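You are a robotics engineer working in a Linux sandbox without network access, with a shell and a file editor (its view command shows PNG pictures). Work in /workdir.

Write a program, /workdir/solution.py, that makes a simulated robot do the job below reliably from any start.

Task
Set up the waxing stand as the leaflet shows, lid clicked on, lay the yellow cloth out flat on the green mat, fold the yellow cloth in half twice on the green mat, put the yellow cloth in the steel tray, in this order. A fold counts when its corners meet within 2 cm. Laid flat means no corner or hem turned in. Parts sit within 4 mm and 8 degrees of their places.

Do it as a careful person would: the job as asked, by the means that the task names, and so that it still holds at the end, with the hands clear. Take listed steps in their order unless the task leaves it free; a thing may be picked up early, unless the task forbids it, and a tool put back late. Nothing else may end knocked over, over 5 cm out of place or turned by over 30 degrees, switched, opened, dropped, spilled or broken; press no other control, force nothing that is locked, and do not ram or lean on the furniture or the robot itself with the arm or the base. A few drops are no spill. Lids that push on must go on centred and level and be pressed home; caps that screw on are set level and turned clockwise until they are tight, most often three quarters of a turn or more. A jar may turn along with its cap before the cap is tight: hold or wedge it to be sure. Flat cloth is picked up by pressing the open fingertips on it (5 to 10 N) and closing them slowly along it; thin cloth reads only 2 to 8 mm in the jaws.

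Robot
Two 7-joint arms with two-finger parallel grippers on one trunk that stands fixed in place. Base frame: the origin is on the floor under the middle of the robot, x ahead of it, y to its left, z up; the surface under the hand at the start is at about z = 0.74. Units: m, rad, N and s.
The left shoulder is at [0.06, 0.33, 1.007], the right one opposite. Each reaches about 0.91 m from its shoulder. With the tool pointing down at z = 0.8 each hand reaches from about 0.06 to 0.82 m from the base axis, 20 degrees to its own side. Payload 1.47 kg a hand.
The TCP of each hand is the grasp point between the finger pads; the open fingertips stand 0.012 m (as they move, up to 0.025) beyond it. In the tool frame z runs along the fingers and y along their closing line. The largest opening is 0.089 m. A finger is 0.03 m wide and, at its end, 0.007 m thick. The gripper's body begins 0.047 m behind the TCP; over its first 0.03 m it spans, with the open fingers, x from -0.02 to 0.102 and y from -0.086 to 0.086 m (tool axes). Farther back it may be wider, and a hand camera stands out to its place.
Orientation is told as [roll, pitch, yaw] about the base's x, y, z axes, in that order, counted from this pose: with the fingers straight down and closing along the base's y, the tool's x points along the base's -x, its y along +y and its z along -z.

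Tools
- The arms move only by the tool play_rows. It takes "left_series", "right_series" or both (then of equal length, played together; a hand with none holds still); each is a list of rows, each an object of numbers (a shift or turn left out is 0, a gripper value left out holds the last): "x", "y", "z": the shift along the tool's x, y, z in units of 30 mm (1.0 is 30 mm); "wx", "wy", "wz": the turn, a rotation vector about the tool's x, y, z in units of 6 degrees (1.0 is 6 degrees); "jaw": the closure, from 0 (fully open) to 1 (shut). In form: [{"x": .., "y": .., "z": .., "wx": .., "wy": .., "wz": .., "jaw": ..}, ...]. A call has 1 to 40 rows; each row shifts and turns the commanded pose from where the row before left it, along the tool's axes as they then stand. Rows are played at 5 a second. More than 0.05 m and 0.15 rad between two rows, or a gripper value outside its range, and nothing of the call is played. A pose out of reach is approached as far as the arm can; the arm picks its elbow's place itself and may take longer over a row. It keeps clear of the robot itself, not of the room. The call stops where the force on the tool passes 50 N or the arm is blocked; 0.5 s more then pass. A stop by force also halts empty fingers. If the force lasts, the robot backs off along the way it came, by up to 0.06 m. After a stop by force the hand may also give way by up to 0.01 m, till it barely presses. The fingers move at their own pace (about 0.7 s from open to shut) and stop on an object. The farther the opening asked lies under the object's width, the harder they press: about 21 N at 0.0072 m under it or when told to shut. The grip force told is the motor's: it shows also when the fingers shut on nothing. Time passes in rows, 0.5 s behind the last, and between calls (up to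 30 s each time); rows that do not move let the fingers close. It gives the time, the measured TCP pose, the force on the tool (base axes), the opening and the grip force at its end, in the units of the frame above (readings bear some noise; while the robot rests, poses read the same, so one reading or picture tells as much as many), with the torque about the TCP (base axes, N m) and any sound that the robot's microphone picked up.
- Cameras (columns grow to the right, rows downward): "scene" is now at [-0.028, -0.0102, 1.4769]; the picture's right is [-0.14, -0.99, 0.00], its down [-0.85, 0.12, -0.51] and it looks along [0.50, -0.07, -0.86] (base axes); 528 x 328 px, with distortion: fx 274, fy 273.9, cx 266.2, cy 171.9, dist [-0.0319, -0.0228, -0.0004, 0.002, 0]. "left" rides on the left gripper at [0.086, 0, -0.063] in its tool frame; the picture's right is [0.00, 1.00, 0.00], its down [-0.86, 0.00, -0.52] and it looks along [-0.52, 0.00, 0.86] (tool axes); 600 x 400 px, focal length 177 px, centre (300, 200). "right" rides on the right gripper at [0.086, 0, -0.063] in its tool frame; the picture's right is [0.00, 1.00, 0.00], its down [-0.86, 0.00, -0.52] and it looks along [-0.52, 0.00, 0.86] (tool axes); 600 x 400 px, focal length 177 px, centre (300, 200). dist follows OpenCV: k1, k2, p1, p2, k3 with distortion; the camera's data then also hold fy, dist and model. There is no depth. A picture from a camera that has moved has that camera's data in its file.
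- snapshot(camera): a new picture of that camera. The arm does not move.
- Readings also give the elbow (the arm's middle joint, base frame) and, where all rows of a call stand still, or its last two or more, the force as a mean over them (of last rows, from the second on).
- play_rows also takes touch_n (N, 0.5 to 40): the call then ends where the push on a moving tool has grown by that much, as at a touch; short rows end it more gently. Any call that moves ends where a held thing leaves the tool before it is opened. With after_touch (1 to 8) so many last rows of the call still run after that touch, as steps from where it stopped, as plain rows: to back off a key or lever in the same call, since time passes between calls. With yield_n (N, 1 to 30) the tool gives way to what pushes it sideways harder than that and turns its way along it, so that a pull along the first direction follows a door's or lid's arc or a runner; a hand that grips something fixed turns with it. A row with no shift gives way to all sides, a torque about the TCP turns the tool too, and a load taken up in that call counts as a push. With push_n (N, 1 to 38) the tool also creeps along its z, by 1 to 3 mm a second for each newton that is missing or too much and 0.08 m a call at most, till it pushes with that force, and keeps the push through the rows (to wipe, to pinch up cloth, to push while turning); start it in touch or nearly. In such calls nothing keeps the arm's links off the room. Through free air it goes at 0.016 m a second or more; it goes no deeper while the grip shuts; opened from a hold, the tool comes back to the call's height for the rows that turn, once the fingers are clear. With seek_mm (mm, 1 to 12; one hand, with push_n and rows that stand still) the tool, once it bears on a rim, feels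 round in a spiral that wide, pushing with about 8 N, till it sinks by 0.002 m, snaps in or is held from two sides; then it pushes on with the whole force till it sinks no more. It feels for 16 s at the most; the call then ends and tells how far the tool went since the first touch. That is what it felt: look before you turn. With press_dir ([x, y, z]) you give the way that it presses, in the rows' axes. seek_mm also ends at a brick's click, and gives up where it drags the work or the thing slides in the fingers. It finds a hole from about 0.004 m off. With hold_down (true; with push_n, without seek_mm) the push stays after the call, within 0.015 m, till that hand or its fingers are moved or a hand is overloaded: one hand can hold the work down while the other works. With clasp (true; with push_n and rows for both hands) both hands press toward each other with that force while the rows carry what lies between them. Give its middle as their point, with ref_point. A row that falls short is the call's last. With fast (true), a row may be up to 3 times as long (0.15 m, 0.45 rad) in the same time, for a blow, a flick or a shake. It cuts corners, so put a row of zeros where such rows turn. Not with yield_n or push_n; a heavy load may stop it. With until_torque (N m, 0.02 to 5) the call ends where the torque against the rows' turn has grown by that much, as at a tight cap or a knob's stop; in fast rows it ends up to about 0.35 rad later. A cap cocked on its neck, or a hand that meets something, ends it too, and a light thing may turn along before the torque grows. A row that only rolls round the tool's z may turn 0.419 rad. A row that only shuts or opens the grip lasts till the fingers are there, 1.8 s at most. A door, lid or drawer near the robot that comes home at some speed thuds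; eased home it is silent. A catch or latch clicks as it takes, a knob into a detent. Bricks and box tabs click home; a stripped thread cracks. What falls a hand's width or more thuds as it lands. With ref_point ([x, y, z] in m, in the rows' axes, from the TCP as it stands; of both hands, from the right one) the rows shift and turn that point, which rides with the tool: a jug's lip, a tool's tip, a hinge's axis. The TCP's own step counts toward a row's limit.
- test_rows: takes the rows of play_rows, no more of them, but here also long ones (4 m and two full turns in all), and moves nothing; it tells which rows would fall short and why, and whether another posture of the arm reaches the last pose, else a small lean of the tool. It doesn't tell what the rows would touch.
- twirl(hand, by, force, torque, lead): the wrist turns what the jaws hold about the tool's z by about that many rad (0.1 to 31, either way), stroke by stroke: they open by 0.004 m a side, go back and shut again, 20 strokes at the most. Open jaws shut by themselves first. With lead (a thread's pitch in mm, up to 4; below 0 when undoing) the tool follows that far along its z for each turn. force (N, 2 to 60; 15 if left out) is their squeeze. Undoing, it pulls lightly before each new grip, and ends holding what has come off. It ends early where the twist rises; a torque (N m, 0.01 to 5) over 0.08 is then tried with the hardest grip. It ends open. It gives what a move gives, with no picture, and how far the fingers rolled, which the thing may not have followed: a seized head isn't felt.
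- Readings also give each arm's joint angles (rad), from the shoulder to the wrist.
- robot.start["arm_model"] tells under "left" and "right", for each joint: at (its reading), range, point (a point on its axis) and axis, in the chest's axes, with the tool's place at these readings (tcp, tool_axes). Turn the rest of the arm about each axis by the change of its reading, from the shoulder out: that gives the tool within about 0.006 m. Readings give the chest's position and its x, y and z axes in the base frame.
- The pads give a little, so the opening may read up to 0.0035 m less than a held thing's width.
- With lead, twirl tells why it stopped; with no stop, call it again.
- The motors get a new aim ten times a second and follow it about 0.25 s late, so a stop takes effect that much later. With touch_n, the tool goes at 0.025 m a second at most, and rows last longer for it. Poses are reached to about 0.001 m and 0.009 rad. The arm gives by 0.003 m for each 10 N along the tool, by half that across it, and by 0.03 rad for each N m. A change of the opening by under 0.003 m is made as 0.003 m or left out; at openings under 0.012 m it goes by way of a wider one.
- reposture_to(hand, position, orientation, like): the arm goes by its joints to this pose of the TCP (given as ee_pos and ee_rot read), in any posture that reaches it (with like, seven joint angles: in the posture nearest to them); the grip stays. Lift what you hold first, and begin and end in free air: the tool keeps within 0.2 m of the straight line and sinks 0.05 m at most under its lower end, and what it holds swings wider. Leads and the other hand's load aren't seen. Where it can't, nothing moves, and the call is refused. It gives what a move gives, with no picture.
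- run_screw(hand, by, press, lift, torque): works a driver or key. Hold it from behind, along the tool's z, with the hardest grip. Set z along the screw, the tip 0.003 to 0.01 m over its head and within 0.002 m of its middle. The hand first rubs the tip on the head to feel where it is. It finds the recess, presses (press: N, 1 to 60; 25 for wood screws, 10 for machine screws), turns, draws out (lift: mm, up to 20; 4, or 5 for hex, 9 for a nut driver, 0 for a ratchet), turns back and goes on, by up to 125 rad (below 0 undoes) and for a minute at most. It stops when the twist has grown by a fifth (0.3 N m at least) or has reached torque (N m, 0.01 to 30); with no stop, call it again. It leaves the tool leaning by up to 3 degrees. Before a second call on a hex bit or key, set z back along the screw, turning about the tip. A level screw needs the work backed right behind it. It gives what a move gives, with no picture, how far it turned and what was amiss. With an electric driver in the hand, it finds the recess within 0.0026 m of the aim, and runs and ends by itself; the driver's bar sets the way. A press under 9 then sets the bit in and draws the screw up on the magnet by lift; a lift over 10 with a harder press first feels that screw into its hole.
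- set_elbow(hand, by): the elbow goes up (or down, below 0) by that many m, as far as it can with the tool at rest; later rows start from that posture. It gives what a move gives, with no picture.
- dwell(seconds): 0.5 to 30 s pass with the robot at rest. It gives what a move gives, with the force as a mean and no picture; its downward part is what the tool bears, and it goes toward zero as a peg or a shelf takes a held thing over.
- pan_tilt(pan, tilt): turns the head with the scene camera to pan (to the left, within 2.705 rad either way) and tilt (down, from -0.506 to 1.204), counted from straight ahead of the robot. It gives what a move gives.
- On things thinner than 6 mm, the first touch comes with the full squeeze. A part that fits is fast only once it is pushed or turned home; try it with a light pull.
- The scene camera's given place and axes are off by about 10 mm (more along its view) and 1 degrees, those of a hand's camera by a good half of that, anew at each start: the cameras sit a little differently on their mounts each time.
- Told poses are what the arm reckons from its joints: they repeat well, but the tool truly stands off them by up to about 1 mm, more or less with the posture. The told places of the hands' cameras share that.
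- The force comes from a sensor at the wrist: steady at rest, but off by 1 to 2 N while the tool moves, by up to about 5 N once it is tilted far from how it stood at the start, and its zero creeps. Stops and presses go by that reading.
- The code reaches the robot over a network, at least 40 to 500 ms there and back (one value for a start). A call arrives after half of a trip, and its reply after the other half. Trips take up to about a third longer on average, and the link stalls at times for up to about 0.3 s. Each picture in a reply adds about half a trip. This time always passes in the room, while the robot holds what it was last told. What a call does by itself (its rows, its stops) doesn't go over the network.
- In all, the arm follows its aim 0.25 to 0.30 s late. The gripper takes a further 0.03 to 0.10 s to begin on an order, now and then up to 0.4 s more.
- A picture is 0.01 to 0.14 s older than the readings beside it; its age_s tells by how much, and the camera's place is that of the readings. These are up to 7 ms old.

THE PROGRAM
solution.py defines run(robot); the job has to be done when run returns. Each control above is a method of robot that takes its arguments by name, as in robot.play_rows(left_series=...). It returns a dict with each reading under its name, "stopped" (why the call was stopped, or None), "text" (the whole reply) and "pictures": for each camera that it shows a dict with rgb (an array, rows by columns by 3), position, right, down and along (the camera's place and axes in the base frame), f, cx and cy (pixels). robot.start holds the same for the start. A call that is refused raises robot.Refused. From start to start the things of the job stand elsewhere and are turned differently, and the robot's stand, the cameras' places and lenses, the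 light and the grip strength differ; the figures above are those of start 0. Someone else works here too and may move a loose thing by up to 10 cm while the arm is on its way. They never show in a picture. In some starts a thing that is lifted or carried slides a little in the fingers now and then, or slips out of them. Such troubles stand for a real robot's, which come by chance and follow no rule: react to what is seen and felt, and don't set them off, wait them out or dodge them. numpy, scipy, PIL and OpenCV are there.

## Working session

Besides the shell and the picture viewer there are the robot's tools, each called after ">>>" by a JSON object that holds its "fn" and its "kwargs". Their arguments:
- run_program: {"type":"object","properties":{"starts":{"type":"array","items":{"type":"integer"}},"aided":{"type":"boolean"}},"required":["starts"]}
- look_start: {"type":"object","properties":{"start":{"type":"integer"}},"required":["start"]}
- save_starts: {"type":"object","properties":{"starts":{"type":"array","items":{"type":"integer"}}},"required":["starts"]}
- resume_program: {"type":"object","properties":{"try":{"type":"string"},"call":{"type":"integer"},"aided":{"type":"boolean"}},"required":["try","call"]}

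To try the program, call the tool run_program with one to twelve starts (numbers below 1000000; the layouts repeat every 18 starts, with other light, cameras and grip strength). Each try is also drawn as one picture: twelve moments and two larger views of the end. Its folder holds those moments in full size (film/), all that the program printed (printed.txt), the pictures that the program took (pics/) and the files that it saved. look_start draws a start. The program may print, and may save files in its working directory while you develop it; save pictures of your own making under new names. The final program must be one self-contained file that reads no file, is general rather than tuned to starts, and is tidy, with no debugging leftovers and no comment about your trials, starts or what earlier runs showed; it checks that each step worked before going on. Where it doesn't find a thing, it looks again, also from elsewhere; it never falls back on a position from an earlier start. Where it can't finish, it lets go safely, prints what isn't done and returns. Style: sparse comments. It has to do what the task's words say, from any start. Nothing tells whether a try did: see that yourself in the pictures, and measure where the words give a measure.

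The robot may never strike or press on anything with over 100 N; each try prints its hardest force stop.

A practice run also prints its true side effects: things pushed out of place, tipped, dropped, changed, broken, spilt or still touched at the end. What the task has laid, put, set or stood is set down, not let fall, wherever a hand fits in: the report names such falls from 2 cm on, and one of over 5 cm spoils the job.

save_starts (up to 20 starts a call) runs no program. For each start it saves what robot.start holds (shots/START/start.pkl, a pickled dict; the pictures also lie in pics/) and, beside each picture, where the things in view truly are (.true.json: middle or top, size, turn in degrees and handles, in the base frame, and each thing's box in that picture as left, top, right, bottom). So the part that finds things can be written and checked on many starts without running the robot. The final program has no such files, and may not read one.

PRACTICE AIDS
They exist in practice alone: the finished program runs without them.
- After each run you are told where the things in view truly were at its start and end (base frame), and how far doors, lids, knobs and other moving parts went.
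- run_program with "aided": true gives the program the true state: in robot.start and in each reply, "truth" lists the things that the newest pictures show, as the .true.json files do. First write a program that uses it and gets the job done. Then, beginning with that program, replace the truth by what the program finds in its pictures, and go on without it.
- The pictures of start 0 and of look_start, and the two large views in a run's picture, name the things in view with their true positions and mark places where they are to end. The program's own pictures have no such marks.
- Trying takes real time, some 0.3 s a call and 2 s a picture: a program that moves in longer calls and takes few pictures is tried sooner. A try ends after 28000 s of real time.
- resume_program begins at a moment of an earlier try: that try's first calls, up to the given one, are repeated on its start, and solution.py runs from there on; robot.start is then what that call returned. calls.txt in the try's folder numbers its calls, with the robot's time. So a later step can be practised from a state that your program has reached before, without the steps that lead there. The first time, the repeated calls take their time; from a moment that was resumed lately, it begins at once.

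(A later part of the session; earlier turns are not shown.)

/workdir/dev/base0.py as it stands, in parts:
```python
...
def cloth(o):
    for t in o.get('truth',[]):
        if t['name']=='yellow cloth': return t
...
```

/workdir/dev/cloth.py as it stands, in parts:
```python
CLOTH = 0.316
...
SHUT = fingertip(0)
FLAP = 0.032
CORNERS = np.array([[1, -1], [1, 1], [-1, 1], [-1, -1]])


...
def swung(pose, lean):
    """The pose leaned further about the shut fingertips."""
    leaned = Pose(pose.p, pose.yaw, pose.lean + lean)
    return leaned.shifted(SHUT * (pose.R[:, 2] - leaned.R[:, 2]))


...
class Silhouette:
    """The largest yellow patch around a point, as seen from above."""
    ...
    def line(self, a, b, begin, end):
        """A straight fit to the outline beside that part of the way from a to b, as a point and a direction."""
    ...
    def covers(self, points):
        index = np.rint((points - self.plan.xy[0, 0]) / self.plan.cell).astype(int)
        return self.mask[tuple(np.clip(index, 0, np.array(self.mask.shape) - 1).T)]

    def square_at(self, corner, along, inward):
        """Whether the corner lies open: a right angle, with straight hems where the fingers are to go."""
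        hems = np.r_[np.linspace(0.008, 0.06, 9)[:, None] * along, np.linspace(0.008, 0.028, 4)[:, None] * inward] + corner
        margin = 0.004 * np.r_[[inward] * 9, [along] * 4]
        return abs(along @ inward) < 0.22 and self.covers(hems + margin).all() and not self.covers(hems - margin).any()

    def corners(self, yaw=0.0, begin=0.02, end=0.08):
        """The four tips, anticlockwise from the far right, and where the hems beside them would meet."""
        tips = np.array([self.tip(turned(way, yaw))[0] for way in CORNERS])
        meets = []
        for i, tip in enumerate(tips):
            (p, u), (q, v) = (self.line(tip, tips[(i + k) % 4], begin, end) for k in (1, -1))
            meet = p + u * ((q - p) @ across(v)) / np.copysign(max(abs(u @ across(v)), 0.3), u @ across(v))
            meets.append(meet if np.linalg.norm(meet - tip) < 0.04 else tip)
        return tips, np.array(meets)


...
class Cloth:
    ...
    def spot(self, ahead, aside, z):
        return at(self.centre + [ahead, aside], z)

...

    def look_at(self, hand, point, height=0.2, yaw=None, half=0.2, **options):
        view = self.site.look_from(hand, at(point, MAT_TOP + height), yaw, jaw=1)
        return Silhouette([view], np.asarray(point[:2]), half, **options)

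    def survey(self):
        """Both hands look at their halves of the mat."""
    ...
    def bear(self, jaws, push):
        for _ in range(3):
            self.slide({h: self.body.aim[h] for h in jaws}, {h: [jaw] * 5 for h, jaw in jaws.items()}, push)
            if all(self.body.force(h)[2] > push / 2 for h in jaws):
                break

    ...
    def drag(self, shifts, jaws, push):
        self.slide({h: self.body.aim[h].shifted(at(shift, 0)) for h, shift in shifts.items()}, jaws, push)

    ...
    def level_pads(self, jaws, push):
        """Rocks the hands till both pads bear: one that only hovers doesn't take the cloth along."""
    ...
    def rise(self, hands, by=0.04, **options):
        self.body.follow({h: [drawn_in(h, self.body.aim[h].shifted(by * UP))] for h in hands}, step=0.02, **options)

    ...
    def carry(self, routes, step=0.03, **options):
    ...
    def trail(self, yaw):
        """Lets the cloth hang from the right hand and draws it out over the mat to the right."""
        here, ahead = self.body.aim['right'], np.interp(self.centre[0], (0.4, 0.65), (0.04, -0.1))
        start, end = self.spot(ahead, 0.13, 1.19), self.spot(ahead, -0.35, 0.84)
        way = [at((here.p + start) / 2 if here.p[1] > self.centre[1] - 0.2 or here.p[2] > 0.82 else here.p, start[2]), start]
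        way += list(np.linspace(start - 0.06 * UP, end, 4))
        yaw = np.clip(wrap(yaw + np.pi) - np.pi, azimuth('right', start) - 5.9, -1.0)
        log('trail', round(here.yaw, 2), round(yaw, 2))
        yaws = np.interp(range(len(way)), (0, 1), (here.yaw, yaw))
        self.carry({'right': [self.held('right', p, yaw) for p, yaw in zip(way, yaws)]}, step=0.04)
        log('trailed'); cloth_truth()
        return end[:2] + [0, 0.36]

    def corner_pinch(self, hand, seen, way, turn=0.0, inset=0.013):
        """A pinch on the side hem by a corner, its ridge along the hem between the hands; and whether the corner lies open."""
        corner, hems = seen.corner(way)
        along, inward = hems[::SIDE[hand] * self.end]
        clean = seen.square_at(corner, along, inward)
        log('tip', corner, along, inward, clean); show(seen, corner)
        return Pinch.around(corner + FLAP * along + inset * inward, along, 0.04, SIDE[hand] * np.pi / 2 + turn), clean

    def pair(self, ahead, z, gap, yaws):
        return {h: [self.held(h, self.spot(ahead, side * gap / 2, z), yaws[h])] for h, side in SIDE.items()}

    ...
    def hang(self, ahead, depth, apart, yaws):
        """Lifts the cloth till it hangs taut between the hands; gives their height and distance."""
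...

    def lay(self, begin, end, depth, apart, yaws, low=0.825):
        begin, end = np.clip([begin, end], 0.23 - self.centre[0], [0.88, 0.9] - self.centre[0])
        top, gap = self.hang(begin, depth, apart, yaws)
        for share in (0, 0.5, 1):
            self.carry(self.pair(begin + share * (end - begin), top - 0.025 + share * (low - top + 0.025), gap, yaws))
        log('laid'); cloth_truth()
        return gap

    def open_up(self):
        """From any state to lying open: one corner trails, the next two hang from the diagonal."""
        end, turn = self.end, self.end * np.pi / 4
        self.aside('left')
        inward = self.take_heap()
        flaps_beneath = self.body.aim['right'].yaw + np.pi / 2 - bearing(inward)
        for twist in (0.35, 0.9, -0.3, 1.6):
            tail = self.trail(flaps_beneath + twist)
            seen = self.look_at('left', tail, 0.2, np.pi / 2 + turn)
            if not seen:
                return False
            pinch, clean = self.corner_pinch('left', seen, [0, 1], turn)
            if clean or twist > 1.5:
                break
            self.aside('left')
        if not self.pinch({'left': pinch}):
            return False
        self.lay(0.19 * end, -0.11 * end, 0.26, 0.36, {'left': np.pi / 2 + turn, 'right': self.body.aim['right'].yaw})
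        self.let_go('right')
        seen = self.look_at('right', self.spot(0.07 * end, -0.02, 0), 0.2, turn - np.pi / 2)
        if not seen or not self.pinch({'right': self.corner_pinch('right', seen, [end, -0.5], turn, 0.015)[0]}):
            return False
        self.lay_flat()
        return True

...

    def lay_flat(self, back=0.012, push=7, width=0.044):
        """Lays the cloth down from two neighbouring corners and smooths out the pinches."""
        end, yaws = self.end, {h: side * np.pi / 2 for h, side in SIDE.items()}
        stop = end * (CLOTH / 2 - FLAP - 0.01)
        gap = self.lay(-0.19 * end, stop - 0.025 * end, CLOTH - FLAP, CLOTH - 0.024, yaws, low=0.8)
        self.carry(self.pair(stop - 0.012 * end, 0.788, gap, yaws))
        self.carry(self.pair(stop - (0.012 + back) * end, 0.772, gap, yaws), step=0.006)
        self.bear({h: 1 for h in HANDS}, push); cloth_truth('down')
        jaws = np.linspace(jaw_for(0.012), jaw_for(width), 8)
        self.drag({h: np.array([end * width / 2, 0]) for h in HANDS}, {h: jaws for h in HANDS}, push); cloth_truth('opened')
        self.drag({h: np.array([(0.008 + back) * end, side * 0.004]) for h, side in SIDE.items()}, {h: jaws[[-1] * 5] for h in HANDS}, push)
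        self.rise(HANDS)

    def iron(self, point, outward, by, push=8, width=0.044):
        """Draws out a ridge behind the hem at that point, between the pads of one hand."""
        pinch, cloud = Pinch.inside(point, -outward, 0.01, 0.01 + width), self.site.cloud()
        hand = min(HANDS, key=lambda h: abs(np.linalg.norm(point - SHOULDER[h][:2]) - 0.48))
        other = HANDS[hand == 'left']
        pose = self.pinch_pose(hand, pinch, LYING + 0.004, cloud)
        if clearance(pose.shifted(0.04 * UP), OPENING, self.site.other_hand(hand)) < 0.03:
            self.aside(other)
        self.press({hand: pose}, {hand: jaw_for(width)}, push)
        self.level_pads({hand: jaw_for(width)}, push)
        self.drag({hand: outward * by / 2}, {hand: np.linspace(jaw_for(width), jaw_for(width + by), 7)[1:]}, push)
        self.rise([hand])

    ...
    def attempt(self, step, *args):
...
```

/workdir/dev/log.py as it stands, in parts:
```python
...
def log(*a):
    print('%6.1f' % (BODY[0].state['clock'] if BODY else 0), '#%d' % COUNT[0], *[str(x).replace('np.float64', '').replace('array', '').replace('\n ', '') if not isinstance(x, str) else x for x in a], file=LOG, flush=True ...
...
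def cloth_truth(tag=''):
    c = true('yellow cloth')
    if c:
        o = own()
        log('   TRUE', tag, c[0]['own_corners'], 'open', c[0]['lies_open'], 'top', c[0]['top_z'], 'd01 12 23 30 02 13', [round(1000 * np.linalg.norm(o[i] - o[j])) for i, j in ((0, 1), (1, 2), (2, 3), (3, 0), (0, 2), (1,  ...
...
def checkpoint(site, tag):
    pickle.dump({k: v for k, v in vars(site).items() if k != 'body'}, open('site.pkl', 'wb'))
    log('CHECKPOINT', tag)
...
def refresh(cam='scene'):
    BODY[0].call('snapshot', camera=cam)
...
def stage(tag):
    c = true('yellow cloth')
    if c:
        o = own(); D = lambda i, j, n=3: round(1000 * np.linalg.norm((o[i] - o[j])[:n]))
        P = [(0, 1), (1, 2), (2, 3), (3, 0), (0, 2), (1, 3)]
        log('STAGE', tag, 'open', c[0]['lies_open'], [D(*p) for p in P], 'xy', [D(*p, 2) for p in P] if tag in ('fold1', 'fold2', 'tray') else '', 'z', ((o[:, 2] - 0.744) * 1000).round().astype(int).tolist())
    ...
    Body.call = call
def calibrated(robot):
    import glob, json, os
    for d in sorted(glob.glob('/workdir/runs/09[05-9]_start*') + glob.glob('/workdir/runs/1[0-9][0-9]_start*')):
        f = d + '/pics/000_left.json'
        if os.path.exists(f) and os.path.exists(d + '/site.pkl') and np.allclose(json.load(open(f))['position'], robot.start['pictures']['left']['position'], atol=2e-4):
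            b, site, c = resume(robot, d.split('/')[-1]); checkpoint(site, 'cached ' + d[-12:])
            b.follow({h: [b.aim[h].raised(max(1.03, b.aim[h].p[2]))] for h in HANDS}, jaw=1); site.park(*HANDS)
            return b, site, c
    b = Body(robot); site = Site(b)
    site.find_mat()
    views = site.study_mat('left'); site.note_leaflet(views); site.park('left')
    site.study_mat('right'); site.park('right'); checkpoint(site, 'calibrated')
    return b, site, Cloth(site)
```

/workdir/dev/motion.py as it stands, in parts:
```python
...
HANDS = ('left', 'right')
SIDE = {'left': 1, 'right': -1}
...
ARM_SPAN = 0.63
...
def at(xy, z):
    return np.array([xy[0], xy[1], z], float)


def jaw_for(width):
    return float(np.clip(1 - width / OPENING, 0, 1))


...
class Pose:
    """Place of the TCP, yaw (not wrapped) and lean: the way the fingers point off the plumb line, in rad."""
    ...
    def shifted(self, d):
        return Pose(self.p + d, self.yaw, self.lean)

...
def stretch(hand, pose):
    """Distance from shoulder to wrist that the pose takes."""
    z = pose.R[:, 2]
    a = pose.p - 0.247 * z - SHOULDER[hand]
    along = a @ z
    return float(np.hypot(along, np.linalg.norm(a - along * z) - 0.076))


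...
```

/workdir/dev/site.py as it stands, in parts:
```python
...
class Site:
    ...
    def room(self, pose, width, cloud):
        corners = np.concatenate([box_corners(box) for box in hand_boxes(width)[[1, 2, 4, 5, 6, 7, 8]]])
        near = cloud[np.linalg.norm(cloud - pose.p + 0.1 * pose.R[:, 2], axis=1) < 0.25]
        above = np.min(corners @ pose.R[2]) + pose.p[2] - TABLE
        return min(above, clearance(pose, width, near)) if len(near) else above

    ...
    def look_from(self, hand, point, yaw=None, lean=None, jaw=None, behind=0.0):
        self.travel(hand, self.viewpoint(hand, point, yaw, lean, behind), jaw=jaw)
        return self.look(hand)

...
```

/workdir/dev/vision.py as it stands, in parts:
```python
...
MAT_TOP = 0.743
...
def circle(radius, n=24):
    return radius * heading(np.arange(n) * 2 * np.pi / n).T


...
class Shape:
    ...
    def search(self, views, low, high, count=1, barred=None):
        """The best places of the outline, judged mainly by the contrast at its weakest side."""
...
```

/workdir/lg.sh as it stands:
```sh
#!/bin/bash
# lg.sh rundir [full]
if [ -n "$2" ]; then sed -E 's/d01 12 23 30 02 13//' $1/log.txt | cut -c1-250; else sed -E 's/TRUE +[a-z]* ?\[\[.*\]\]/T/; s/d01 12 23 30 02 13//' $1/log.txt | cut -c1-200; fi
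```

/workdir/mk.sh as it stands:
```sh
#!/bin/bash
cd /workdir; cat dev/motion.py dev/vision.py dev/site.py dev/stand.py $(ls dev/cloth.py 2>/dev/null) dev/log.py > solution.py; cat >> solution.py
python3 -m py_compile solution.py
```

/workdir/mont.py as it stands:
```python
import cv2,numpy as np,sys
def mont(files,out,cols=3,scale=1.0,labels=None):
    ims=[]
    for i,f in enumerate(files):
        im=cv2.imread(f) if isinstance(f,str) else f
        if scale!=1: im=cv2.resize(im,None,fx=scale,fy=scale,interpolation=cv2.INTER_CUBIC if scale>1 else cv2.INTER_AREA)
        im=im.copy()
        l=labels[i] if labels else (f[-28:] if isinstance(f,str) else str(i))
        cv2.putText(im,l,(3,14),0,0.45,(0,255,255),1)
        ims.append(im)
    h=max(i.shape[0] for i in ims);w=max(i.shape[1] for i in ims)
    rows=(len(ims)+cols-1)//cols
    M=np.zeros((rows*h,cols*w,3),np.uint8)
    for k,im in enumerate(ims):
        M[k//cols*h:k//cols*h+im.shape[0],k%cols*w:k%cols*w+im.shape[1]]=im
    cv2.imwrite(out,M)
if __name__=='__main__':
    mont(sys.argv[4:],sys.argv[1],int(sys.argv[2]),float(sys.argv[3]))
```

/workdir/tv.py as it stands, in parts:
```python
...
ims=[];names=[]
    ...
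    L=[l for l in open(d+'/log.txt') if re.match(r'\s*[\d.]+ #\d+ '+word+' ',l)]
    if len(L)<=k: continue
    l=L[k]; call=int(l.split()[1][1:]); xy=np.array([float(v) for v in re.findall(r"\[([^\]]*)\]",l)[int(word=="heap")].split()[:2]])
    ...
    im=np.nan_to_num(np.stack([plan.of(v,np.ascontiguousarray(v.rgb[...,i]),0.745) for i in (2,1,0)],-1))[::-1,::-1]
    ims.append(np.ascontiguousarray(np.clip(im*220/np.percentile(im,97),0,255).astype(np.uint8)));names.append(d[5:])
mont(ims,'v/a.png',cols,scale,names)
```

```bash
cd /workdir; cat > brief.sh <<'E'
#!/bin/bash
cd /workdir; for d in $(ls -d runs/$1_start* | sort -V); do echo "== $d"; grep -E 'STAGE|CRASH|Error|Trouble|Slipped|Refused|lifted|trail | tip |hanging|>>|too close|lengths' $d/log.txt | sed -E 's/STAGE /\n   * /; s/^ *[0-9.]+ //; s/ xy  z.*//; s/,//g; s/tip \[.*\] (True|False)/tip \1/; s/ room.*//; s/#[0-9]+ (lifted|tip|hanging)/\1/; s/0\.00([0-9])/\1/g' | cut -c1-130 | tr '\n' ';' | sed 's/;   \*/\n   */g'; echo; done
E
chmod +x brief.sh; ./brief.sh 095; python3 sr.py 4 0.8 095_{0,1,2,3,8,9,10,11,12,13,15,17}:-1
```

```text
== runs/095_start0
lifted [21];#17 trail -3.62 -5.12;#25 
   * missed open_up;#32 
   * open_up open 0.27 [118 202 148 73 94 55];
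== runs/095_start1
lifted [88];#20 trail -2.76 -5.07;tip True;lifted [21];hanging 0.36;tip True;lifted [21];hanging 0.292;#73 
   * open_up open 0.92 [316 301 309 260 402 436];#84 
   * smooth open 0.93 [314 301 309 259 400 436];
== runs/095_start2
lifted [2];#19 trail -2.84 -5.05;tip False;#28 trail -5.05 -4.64;tip False;#37 trail -4.64 -5.05;tip True;lifted [2];hanging 0.36;tip False;lifted [2];#72 
   * slipped open_up the hands are in the way of each other;#78 
   * open_up open 0.4 [284 198 243 169 114 316];
== runs/095_start3
lifted [2];#14 trail -3.07 -4.98;tip False;#23 trail -4.98 -4.67;tip False;#32 trail -4.67 -4.98;tip False;#41 trail -4.98 -3.97;tip False;lifted [15];hanging 0.36;tip True;lifted [25];hanging 0.292;#94 
   * open_up open 0.87 [312 224 316 299 427 385];#102 
   * smooth open 0.87 [311 224 316 296 425 385];
== runs/095_start8
lifted [21];#15 trail -2.83 -5.08;tip True;lifted [21];hanging 0.36;tip False;lifted [21];#50 
   * slipped open_up the hands are in the way of each other;#57 
   * open_up open 0.31 [165 260 183 156 139 319];
== runs/095_start9
lifted [2];#15 trail -3.27 -5.16;tip False;#24 trail -5.16 -4.63;tip False;#33 trail -4.63 -5.16;tip False;#42 trail -5.16 -3.93;tip True;lifted [2];hanging 0.359;tip True;lifted [2];hanging 0.292;#96 
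   * open_up open 0.92 [307 306 308 296 423 437];#107 
   * smooth open 0.95 [307 307 305 295 422 436];
== runs/095_start10
lifted [2];#15 trail -3.15 -5.1;tip False;#24 trail -5.1 -4.62;tip False;#33 trail -4.62 -5.1;tip True;lifted [2];hanging 0.359;tip False;lifted [2];#71 
   * slipped open_up the hands are in the way of each other;#78 
   * open_up open 0.31 [164 262 182 190 105 312];
== runs/095_start11
lifted [21];#19 trail -2.72 -5.18;tip True;lifted [21];hanging 0.36;tip False;lifted [13];lifted [16];hanging 0.27;#80 
   * open_up open 0.8 [305 249 294 205 372 379];#89 
   * smooth open 0.8 [305 249 294 205 372 379];
== runs/095_start12
lifted [19];#17 trail -2.53 -5.16;tip False;#26 trail -5.16 -4.66;tip True;lifted [24];hanging 0.36;tip True;lifted [19];hanging 0.292;#81 
   * open_up open 0.91 [310 262 314 298 430 407];#92 
   * smooth open 0.92 [306 256 315 298 431 400];
== runs/095_start13
lifted [2];#16 trail -3.5 -5.21;tip False;#25 trail -5.21 -4.66;#34 
   * missed open_up;#42 
   * open_up open 0.24 [104 101 102 103 11 21];
== runs/095_start15
lifted [2];#18 trail -3.3 -5.15;tip True;lifted [2];hanging 0.359;tip False;lifted [2];hanging 0.275;#73 
   * open_up open 0.75 [302 248 272 225 349 393];
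== runs/095_start17
lifted [2];#16 trail -2.87 -5.21;tip False;#26 trail -5.21 -4.66;tip True;lifted [2];hanging 0.36;tip True;lifted [2];hanging 0.292;#86 
   * open_up open 0.94 [301 297 307 282 420 420];#95 
   * smooth open 0.94 [301 297 307 282 420 420];
```

View /workdir/v/a.png

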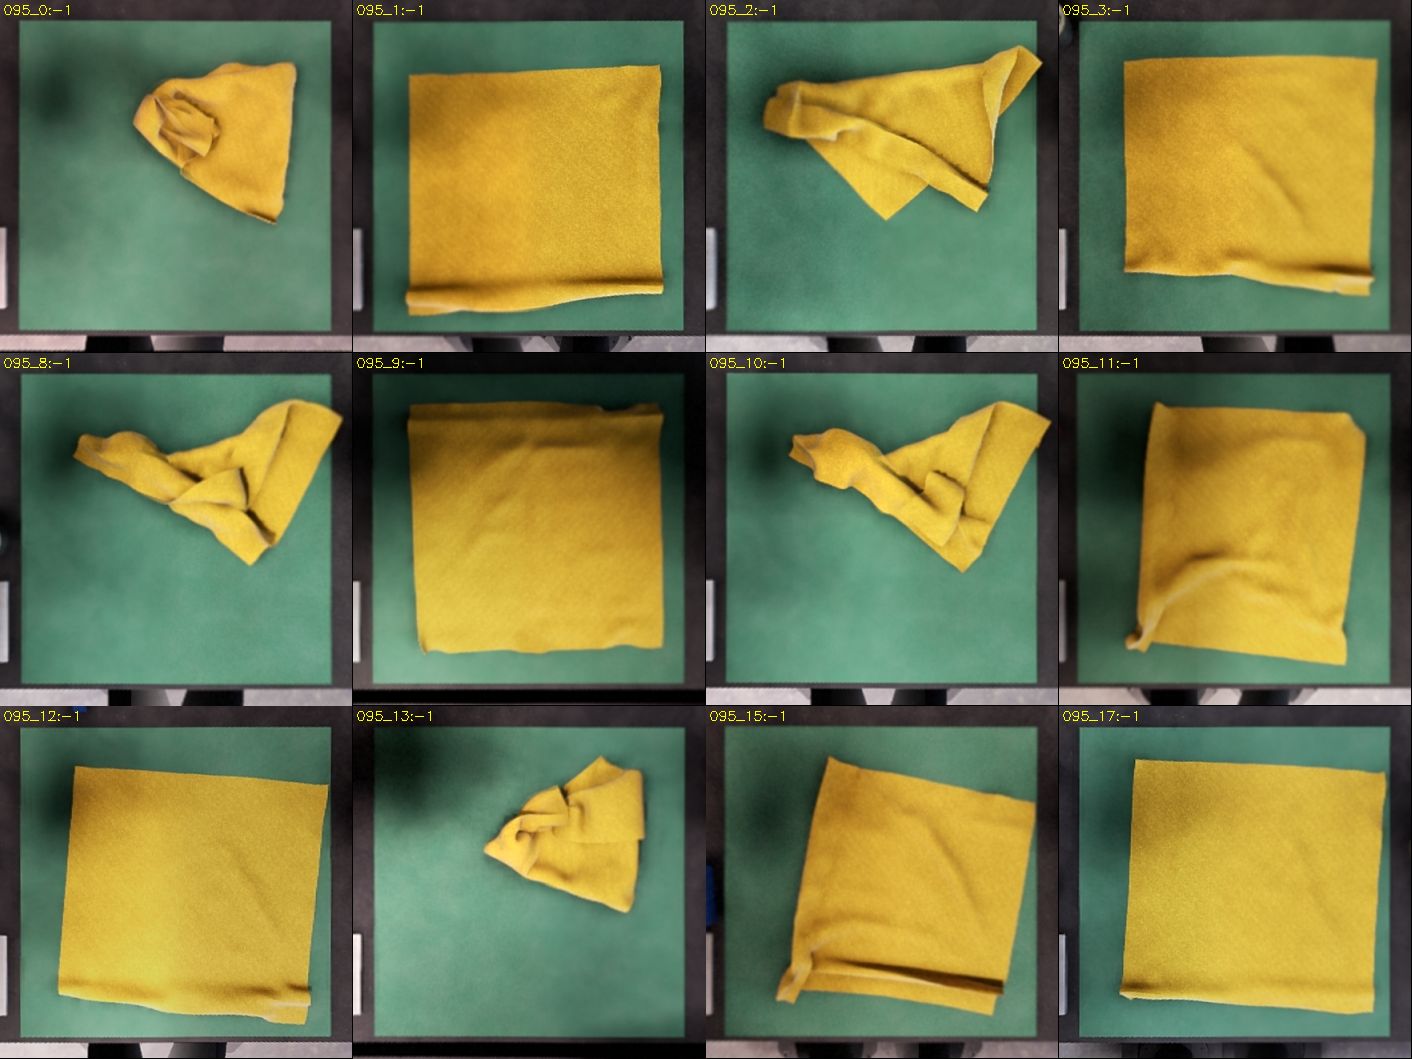

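```bash
cd /workdir; python3 - <<'E'
s=open('tv.py').read()
s=s.replace("if len(L)<=k: continue","if len(L)<=k or len(L)<-k: continue")
s=s.replace("    ims.append(np.ascontiguousarray(np.clip(im*220/np.percentile(im,97),0,255).astype(np.uint8)))","""    im=np.ascontiguousarray(np.clip(im*220/np.percentile(im,97),0,255).astype(np.uint8))
    px=lambda p:tuple(int(v) for v in np.rint((xy+half-np.array(p[:2]))/0.0007)[::-1])
    A=open(d+'/log.txt').read().split('\\n'); i=A.index(l.rstrip('\\n'))
    T=[re.search(r'TRUE.*?(\\[\\[.*?\\]\\])',x) for x in A[:i]]; T=[t for t in T if t]
    if T:
        for n,c in enumerate(eval(T[-1].group(1))): cv2.circle(im,px(c),3,(0,0,255),-1); cv2.putText(im,str(n),px(c),0,0.6,(255,255,255),1)
    V=[np.array([float(v) for v in g.split()]) for g in re.findall(r"\\[([^\\]]*)\\]",l)]
    if word=='tip' and len(V)==3:
        for s_ in (-1,1):
            c=V[0]+(0.032+s_*0.0235)*V[1]+0.014*V[2]; cv2.line(im,px(c-0.015*V[2]),px(c+0.015*V[2]),(255,0,0),2)
    ims.append(im)""")
open('tv.py','w').write(s)
E
python3 tv.py 5 0.8 0.13 tip -1 095_{1,2,3,8,9,10,11,12,15,17}; cp v/a.png v/b.png; python3 tv.py 5 0.8 0.13 tip -2 095_{1,2,3,8,9,10,11,12,15,17}; python3 -c "
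import cv2,numpy as np
cv2.imwrite('v/a.png',np.vstack([cv2.imread('v/a.png'),cv2.imread('v/b.png')]))"; for s in 1 3 12; do ./lg.sh runs/095_start$s 1 | grep -E -A9 'hanging 0.292' | grep -E 'TRUE' | cut -c1-200; done; ./lg.sh runs/095_start0 1 | tail -8 | cut -c1-200
```

```text
 151.4 #60    TRUE  [[0.771, -0.121, 1.012], [0.769, 0.193, 1.028], [0.764, 0.168, 0.769], [0.797, -0.1, 0.785]] open 0.08 top 1.056  [314, 260, 270, 229, 378, 382]
 157.9 #63    TRUE  [[0.474, -0.122, 0.747], [0.475, 0.196, 0.762], [0.749, 0.176, 0.744], [0.733, -0.131, 0.755]] open 0.85 top 0.788  [318, 275, 308, 259, 406, 417]
 164.8 #67    TRUE down [[0.48, -0.121, 0.743], [0.464, 0.196, 0.743], [0.734, 0.18, 0.744], [0.721, -0.13, 0.755]] open 0.84 top 0.763  [317, 270, 310, 241, 394, 415]
 167.8 #68    TRUE opened [[0.458, -0.119, 0.744], [0.431, 0.197, 0.743], [0.733, 0.181, 0.744], [0.721, -0.13, 0.755]] open 0.91 top 0.762  [317, 302, 311, 263, 407, 437]
 174.6 #73    TRUE  [[0.458, -0.117, 0.744], [0.412, 0.196, 0.744], [0.713, 0.194, 0.744], [0.718, -0.115, 0.754]] open 0.92 top 0.76  [316, 301, 309, 260, 402, 436]
 191.0 #81    TRUE  [[0.685, -0.072, 1.014], [0.667, 0.23, 1.006], [0.666, 0.23, 0.796], [0.71, -0.061, 0.781]] open 0.11 top 1.053  [303, 210, 295, 235, 373, 370]
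 198.1 #84    TRUE  [[0.396, -0.075, 0.749], [0.404, 0.23, 0.743], [0.643, 0.238, 0.744], [0.658, -0.078, 0.744]] open 0.84 top 0.787  [305, 239, 316, 262, 399, 399]
 204.0 #88    TRUE down [[0.379, -0.073, 0.746], [0.406, 0.231, 0.743], [0.633, 0.24, 0.744], [0.649, -0.077, 0.744]] open 0.83 top 0.768  [305, 227, 317, 270, 403, 392]
 206.8 #89    TRUE opened [[0.35, -0.074, 0.743], [0.406, 0.231, 0.743], [0.633, 0.24, 0.744], [0.649, -0.077, 0.744]] open 0.87 top 0.765  [310, 227, 317, 299, 423, 392]
 213.0 #94    TRUE  [[0.332, -0.074, 0.744], [0.405, 0.229, 0.744], [0.629, 0.233, 0.744], [0.631, -0.083, 0.744]] open 0.87 top 0.763  [312, 224, 316, 299, 427, 385]
 153.4 #68    TRUE  [[0.72, -0.223, 1.014], [0.725, 0.091, 1.029], [0.735, 0.067, 0.77], [0.734, -0.195, 0.78]] open 0.08 top 1.056  [314, 260, 262, 236, 379, 379]
 159.9 #71    TRUE  [[0.426, -0.223, 0.752], [0.433, 0.095, 0.763], [0.707, 0.073, 0.749], [0.695, -0.235, 0.751]] open 0.86 top 0.788  [318, 275, 308, 269, 408, 422]
 165.3 #75    TRUE down [[0.41, -0.222, 0.744], [0.427, 0.095, 0.743], [0.697, 0.073, 0.749], [0.674, -0.24, 0.751]] open 0.84 top 0.764  [317, 271, 314, 265, 412, 416]
 167.9 #76    TRUE opened [[0.375, -0.22, 0.744], [0.427, 0.092, 0.744], [0.697, 0.072, 0.749], [0.673, -0.241, 0.751]] open 0.89 top 0.769  [316, 271, 314, 299, 435, 414]
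 173.6 #81    TRUE  [[0.356, -0.216, 0.744], [0.417, 0.088, 0.747], [0.678, 0.069, 0.749], [0.653, -0.244, 0.751]] open 0.91 top 0.759  [310, 262, 314, 298, 430, 407]
  37.8 #17    TRUE  [[0.424, -0.403, 0.745], [0.34, -0.497, 0.775], [0.425, -0.465, 0.773], [0.559, -0.419, 0.744]] open 0.27 top 0.798  [130, 91, 145, 136, 68, 235]
  37.8 #17 trail -3.62 -5.12
  51.7 #23 trailed
  51.7 #23    TRUE  [[0.446, -0.191, 0.748], [0.556, -0.089, 0.744], [0.398, -0.192, 0.744], [0.464, -0.451, 0.785]] open 0.41 top 0.829  [150, 189, 270, 263, 48, 376]
  55.2 #25 STAGE missed open_up
  72.4 #32 survey 0.278 True blunt [ 3.  0. 36. 10.] sides [183.  61. 187. 197.]
  72.4 #32    TRUE  [[0.47, -0.169, 0.745], [0.556, -0.088, 0.746], [0.377, -0.181, 0.756], [0.504, -0.105, 0.752]] open 0.27 top 0.794  [118, 202, 148, 73, 94, 55]
  72.4 #32 STAGE open_up open 0.27 [118, 202, 148, 73, 94, 55] xy  z [1, 2, 12, 8]
```

View /workdir/v/a.png

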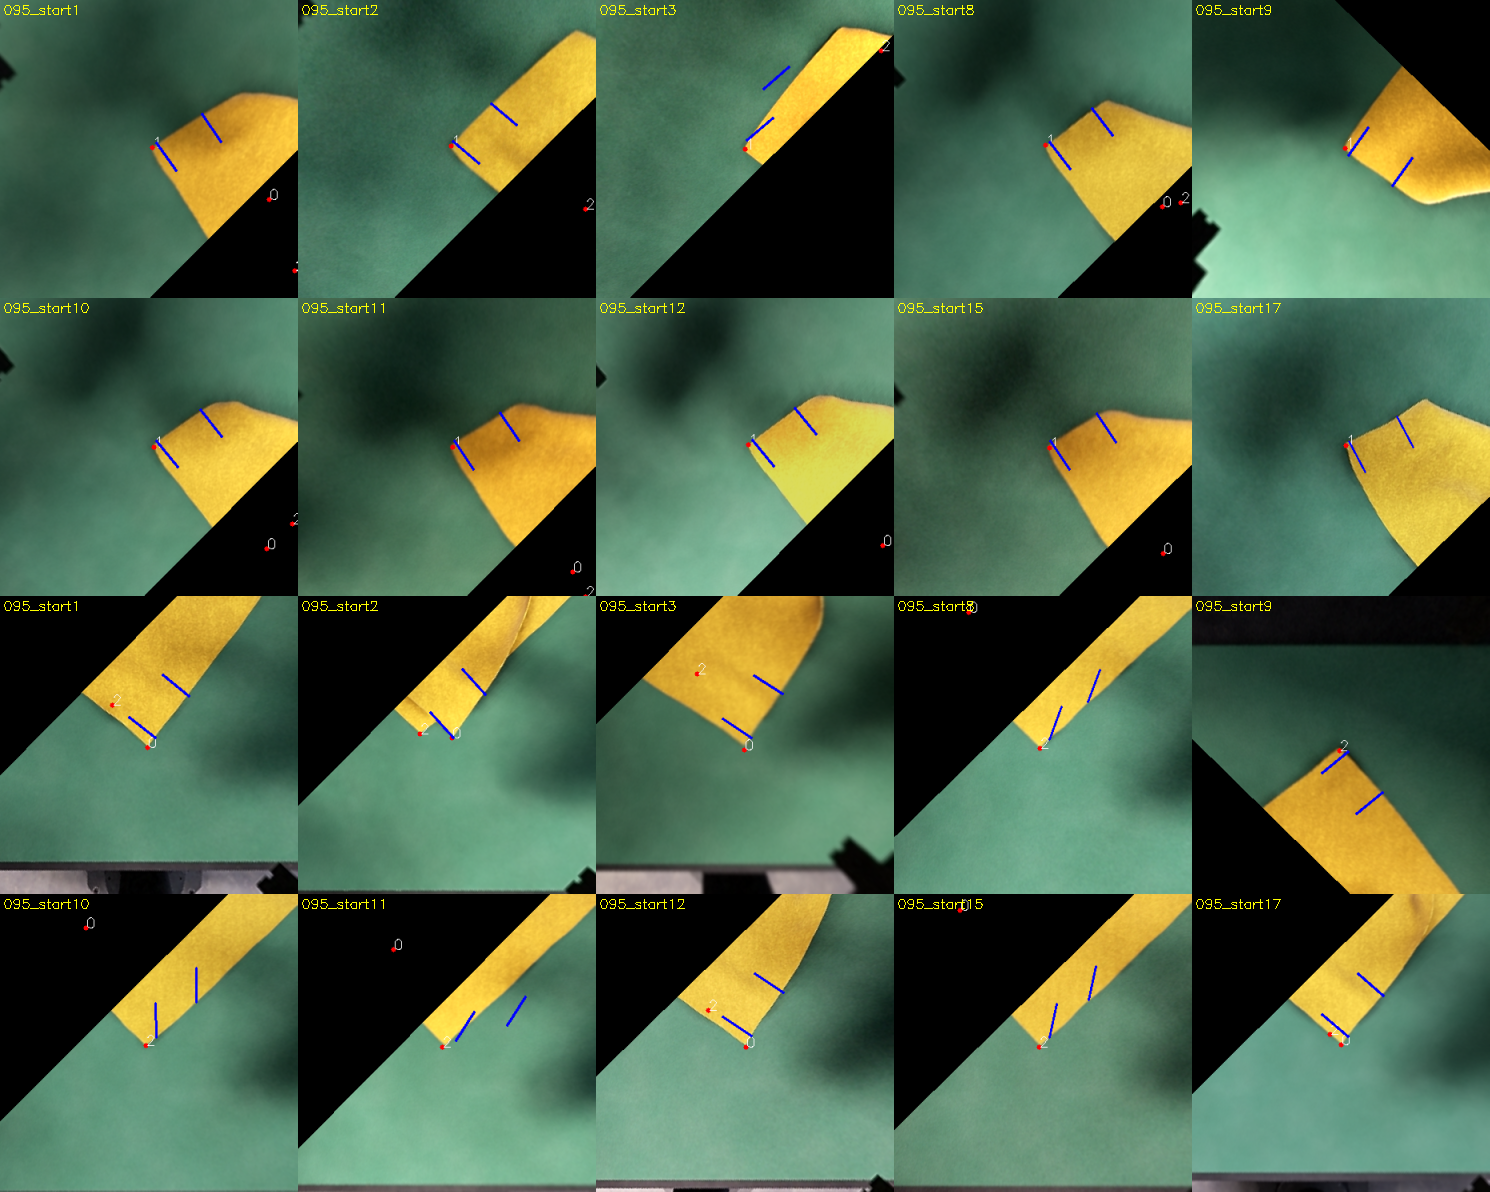

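```bash
cd /workdir; cat > kite.py <<'E'
import re,glob,sys,numpy as np
np.set_printoptions(linewidth=200)
for d in sorted(sum([glob.glob(f'runs/{r}_start*') for r in sys.argv[1:]],[]),key=lambda s:(s[:8],int(s.split('start')[1]))):
    L=open(d+'/log.txt').read().split('\n'); print(d[5:]); n=0
    T=lambda i: np.array(eval(re.search(r'(\[\[.*?\]\])',L[i+1]).group(1)))
    for i,l in enumerate(L):
        if 'STAGE' in l: break
        if ' heap ' in l: V=[np.array([float(v) for v in g.split()]) for g in re.findall(r"\[([^\]]*)\]",l)]; tr=V[0][2]; inw=np.arctan2(V[2][1],V[2][0])
        if ' trail ' in l:
            y0,y=map(float,l.split()[-2:])
            if not n: first=y0
            n+=1
        try:
            if ' trailed' in l:
                o=T(i); r=((o-o[1])*1000).round().astype(int); print('   trail twist',round(y-(first+np.pi/2-inw)+2*np.pi,2),'c0',r[0],'c2',r[2],'c3',r[3])
            if ' hanging 0.3' in l or (' laid' in l and n>0):
                o=T(i); r=((o-(o[1]+o[3])/2)*1000).round().astype(int); print('     ',l.split()[2],'c0',r[0],'c2',r[2],'c1',r[1])
                if 'laid' in l: n=-99
        except Exception as e: print(e)
E
python3 kite.py 095; python3 kite.py 090 | grep -E 'start|twist' | paste - - | cut -c1-120
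```

```text
095_start0
   trail twist 0.42 c0 [-110 -102    4] c2 [-158 -103    0] c3 [ -92 -362   41]
095_start1
   trail twist 0.49 c0 [ -46 -102    4] c2 [-108 -124    0] c3 [ -57 -388   51]
      hanging c0 [ -70  -10 -169] c2 [   1    4 -169] c1 [  2 206   5]
      laid c0 [-193  -18  -39] c2 [-156   13  -39] c1 [  1 206   5]
095_start2
   trail twist 0.48 c0 [-30 -99  18] c2 [ -67 -111   -7] c3 [ -58 -372   30]
   trail twist 0.89 c0 [ -88 -144   -1] c2 [  10 -153    6] c3 [  29 -378   38]
   trail twist 0.48 c0 [-102 -156   -3] c2 [ -55 -118   -3] c3 [ -11 -377   31]
      hanging c0 [ -88  -20 -120] c2 [  12   -3 -165] c1 [  4 200  12]
      laid c0 [-166  -18  -31] c2 [-162   10  -34] c1 [  1 202  13]
095_start3
   trail twist 0.59 c0 [-28 -95  10] c2 [ -82 -124   -3] c3 [ -45 -361   29]
   trail twist 0.9 c0 [-62 -99   0] c2 [ -71 -104  -15] c3 [ -49 -358   31]
   trail twist 0.59 c0 [ -61 -103   -1] c2 [ -66 -107  -12] c3 [ -78 -363   19]
   trail twist 1.6 c0 [ -13 -134   -1] c2 [  86 -119   -1] c3 [  97 -344   53]
      hanging c0 [-107  -32 -146] c2 [ -20    2 -148] c1 [-22 176  -7]
      laid c0 [-227  -44  -22] c2 [-160   -3  -22] c1 [-20 178  -4]
095_start8
   trail twist 0.44 c0 [ -54 -102    2] c2 [ -50 -118    0] c3 [ -77 -364   36]
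      hanging c0 [-42  74 -14] c2 [  12   -5 -167] c1 [ 10 200  11]
      laid c0 [-38  68 -24] c2 [-158    7  -32] c1 [  9 202  12]
095_start9
   trail twist 0.38 c0 [ -45 -100    7] c2 [ -99 -113   -9] c3 [ -69 -376   29]
   trail twist 0.91 c0 [ -99 -168   -3] c2 [  -1 -139   -1] c3 [   0 -376   32]
   trail twist 0.38 c0 [-103 -163   -2] c2 [ -61 -116   -2] c3 [ -22 -376   32]
   trail twist 1.61 c0 [   0 -153    0] c2 [  50 -138   -3] c3 [  81 -345   46]
      hanging c0 [-112  -24 -109] c2 [  20  -25 -182] c1 [-20 184   6]
      laid c0 [ 31 -20 -38] c2 [181 -36 -28] c1 [-20 185   8]
095_start10
   trail twist 0.42 c0 [   0 -116    1] c2 [ -62 -113    0] c3 [ -50 -373   38]
   trail twist 0.9 c0 [ -35 -102   44] c2 [ -60 -109    0] c3 [ -29 -357   49]
   trail twist 0.42 c0 [-89 -99  30] c2 [ -67 -121   -3] c3 [ -45 -378   42]
      hanging c0 [-52  70 -44] c2 [ -10    5 -171] c1 [  2 200  12]
      laid c0 [-68  64 -31] c2 [-171   12  -29] c1 [  0 202  11]
095_start11
   trail twist 0.37 c0 [-109 -105    3] c2 [-131 -116    0] c3 [ -70 -375   43]
      hanging c0 [-35  64 -53] c2 [  19   -2 -162] c1 [  8 200  13]
      laid c0 [-83  55 -30] c2 [-168   12  -33] c1 [  3 202  11]
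095_start12
   trail twist 0.4 c0 [ -25 -110    9] c2 [ -67 -114   -1] c3 [ -31 -373   38]
   trail twist 0.9 c0 [ -88 -117    2] c2 [-151 -122    0] c3 [ -54 -361   34]
      hanging c0 [-108   -4 -112] c2 [   8    0 -163] c1 [ -4 200  12]
      laid c0 [-188  -27  -22] c2 [-156    6  -31] c1 [ -1 200  13]
095_start13
   trail twist 0.35 c0 [  37 -128    4] c2 [ -59 -114   -1] c3 [   9 -371   34]
   trail twist 0.9 c0 [-67 -94  -1] c2 [-61 -79  -4] c3 [ -51 -332   27]
095_start15
   trail twist 0.38 c0 [-92 -99   8] c2 [-156 -112    0] c3 [ -69 -366   51]
      hanging c0 [-53  80 -29] c2 [ -15   -3 -173] c1 [ -3 198   4]
      laid c0 [-57  78 -33] c2 [-177    9  -38] c1 [ -4 198   3]
095_start17
   trail twist 0.34 c0 [-41 -99  11] c2 [ -75 -117   -7] c3 [ -66 -374   35]
   trail twist 0.89 c0 [-222 -187  -40] c2 [-170 -116   -6] c3 [ -85 -363   34]
      hanging c0 [ -80  -11 -144] c2 [   8   -1 -171] c1 [-15 195   8]
      laid c0 [-184  -10  -32] c2 [-175    0  -32] c1 [-11 195   9]
090_start0	   trail twist 0.41 c0 [ -12 -117    2] c2 [-100 -117   -1] c3 [ -35 -378   40]
090_start1	   trail twist 0.45 c0 [ -93 -100    1] c2 [-165 -113   -1] c3 [ -93 -374   41]
090_start2	   trail twist 0.48 c0 [  -7 -113    1] c2 [ -78 -120    0] c3 [ -12 -384   41]
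090_start3	   trail twist 0.59 c0 [-81 -88  12] c2 [-101 -120   -1] c3 [ -74 -372   51]
090_start8	   trail twist 0.45 c0 [  -1 -105   24] c2 [ -64 -110   -9] c3 [ -40 -370   25]
090_start9	   trail twist 0.39 c0 [  -9 -136    0] c2 [  -4 -124    0] c3 [ -13 -389   33]
090_start10	   trail twist 0.42 c0 [  15 -133    0] c2 [  14 -125    2] c3 [  20 -386   37]
090_start11	   trail twist 0.38 c0 [-45 -93   9] c2 [ -39 -131    2] c3 [ -79 -375   28]
090_start12	   trail twist 0.34 c0 [-162 -124   19] c2 [-160 -109   -2] c3 [ -78 -361   35]
090_start13	   trail twist 0.24 c0 [ -80 -143    0] c2 [ -56 -125    1] c3 [ -58 -387   38]
090_start15	   trail twist 0.39 c0 [ -56 -107    2] c2 [-103 -117    0] c3 [ -52 -378   48]
090_start17	   trail twist 0.32 c0 [ -93 -108    1] c2 [-131 -108    0] c3 [ -73 -380   36]
```

```bash
cd /workdir; python3 - <<'E'
s=open('dev/cloth.py').read()
def cut(a,b,new):
    global s
    i=s.index(a); j=s.index(b,i); s=s[:i]+new+s[j:]
cut("    def square_at(self","    def corners(self, yaw",'''    def straight(self, corner, along, inward):
        """How far from the corner the outline keeps to that direction."""
        reach = np.arange(0.008, 0.15, 0.004)
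        hem = corner + reach[:, None] * along
        return reach[np.argmin(np.r_[self.covers(hem + 0.004 * inward) & ~self.covers(hem - 0.004 * inward), False][:len(reach)] & (reach < reach[-1]))]

''')
s=s.replace("""        clean = seen.square_at(corner, along, inward)
        log('tip', corner, along, inward, clean)""","""        lengths = seen.straight(corner, along, inward), seen.straight(corner, inward, along)
        clean = abs(along @ inward) < 0.22 and lengths[0] > FLAP + 0.026 and lengths[1] > 0.028
        log('tip', corner, along, inward, clean, [round(1000 * v) for v in lengths])""")
s=s.replace("""    def look_at(self, hand, point, height=0.2, yaw=None, half=0.2, **options):
        view = self.site.look_from(hand, at(point, MAT_TOP + height), yaw, jaw=1)
        return Silhouette([view], np.asarray(point[:2]), half, **options)""","""    def look_at(self, hand, point, yaw):
        view = self.site.look_from(hand, at(point, MAT_TOP + 0.24), yaw, jaw=1, behind=0.05)
        return Silhouette([view], np.asarray(point[:2]), 0.2)""")
s=s.replace("seen = self.look_at('left', tail, 0.2, np.pi / 2 + turn)","seen = self.look_at('left', tail, np.pi / 2 + turn)")
s=s.replace("self.spot(0.07 * end, -0.02, 0), 0.2, turn - np.pi / 2)","self.spot(0.07 * end, -0.02, 0), turn - np.pi / 2)")
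s=s.replace("return end[:2] + [0, 0.36]","return end[:2] + [0.02, 0.35]")
s=s.replace("for twist in (0.35, 0.9, -0.3, 1.6):","for twist in TWISTS:").replace("if clean or twist > 1.5:","if clean or twist == TWISTS[-1]:")
s=s.replace("FLAP = 0.032\n","FLAP = 0.032\nTWISTS = [1.3, 1.8, 0.8, 1.31]\n")
cut("    def lay(self, begin","    def open_up(self)",'''    def lay(self, begin, end, depth, apart, yaws, roll=0.0):
        begin, end = np.clip([begin, end], 0.23 - self.centre[0], [0.88, 0.9] - self.centre[0])
        top, gap = self.hang(begin, depth, apart, yaws)
        if roll:
            self.carry({h: [swung(p, [roll, 0])] for h, (p,) in self.pair(begin + 0.1, top, gap, yaws).items()}, rest=4); cloth_truth('rolled')
            self.carry(self.pair(begin, top, gap, yaws))
        for share in (0, 0.5, 1):
            self.carry(self.pair(begin + share * (end - begin), top - 0.025 + share * (0.85 - top), gap, yaws))
        log('laid'); cloth_truth()
        return gap

''')
s=s.replace("'right': self.body.aim['right'].yaw})\n","'right': self.body.aim['right'].yaw}, 0.8 * (end < 0))\n")
cut("    def lay_flat(self","    def iron(self",'''    def lay_flat(self, push=8, width=0.046):
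        """Lays the cloth down from two neighbouring corners and smooths out the pinches."""
        end, yaws = self.end, {h: side * np.pi / 2 for h, side in SIDE.items()}
        stop = end * (CLOTH / 2 - FLAP - 0.018)
        gap = self.lay(-0.19 * end, stop - 0.04 * end, CLOTH - FLAP, CLOTH - 0.024, yaws)
        upright = {h: Pose(self.spot(stop, side * gap / 2, 0.772), yaws[h]) for h, side in SIDE.items()}
        lean = next(a for a in np.arange(0.65, -0.01, -0.05) if a < 0.01 or all(stretch(h, swung(p, [a * end, 0])) < ARM_SPAN for h, p in upright.items()))
        for back, above in ((0, 0.034), (0.008, 0.005)):
            self.carry({h: [swung(p, [lean * end, 0]).shifted([-back * end, 0, above])] for h, p in upright.items()}, step=0.01)
        log('lean', round(lean, 2)); refresh('left'); cloth_truth('landed')
        self.carry({h: [p.shifted([-0.008 * end, 0, 0])] for h, p in upright.items()})
        self.bear({h: 1 for h in HANDS}, push); cloth_truth('down')
        for begin, opening in ((0, 0.02), (0.02, width)):
            jaws = np.linspace(jaw_for(max(begin, 0.012)), jaw_for(opening), 5)
            self.drag({h: np.array([end * (opening - begin) / 2, 0]) for h in HANDS}, {h: jaws for h in HANDS}, push)
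            if not begin:
                self.level_pads({h: jaws[-1] for h in HANDS}, push)
        cloth_truth('opened')
        self.drag({h: np.array([0.022 * end, side * 0.004]) for h, side in SIDE.items()}, {h: jaws[[-1] * 5] for h in HANDS}, push)
        self.rise(HANDS)

''')
open('dev/cloth.py','w').write(s)
l=open('dev/log.py').read()
l=l.replace("checkpoint(site, 'cached ' + d[-12:])","checkpoint(site, 'cached ' + d[-12:]); START[0] = int(d.split('start')[1])").replace("def calibrated(robot):","START = [0]\ndef calibrated(robot):")
open('dev/log.py','w').write(l)
E
cat > dev/run_flat.py <<'E'
@guarded
def run(robot):
    global FLAP
    b,site,c=calibrated(robot)
    k=[0,1,2,3,8,9,10,11,12,13,15,17].index(START[0])
    TWISTS[0]=(0.95,1.3,1.65)[k%3]; FLAP=(0.047,0.032,0.047,0.047)[k%4]
    log('STAGE variant',TWISTS[0],FLAP)
    ok=c.attempt(c.open_up); seen=c.survey(); stage('open_up')
    if ok and seen.share>0.8:
        c.attempt(c.smooth,seen); seen=c.survey(); stage('smooth')
E
./mk.sh < dev/run_flat.py; sed -i 's/tip \\\[.\*\\\] (True|False)\/tip \\1/tip \\[.*\\] (True|False) \\[\/tip \\1 [/' brief.sh
```

```text
(no output)
```

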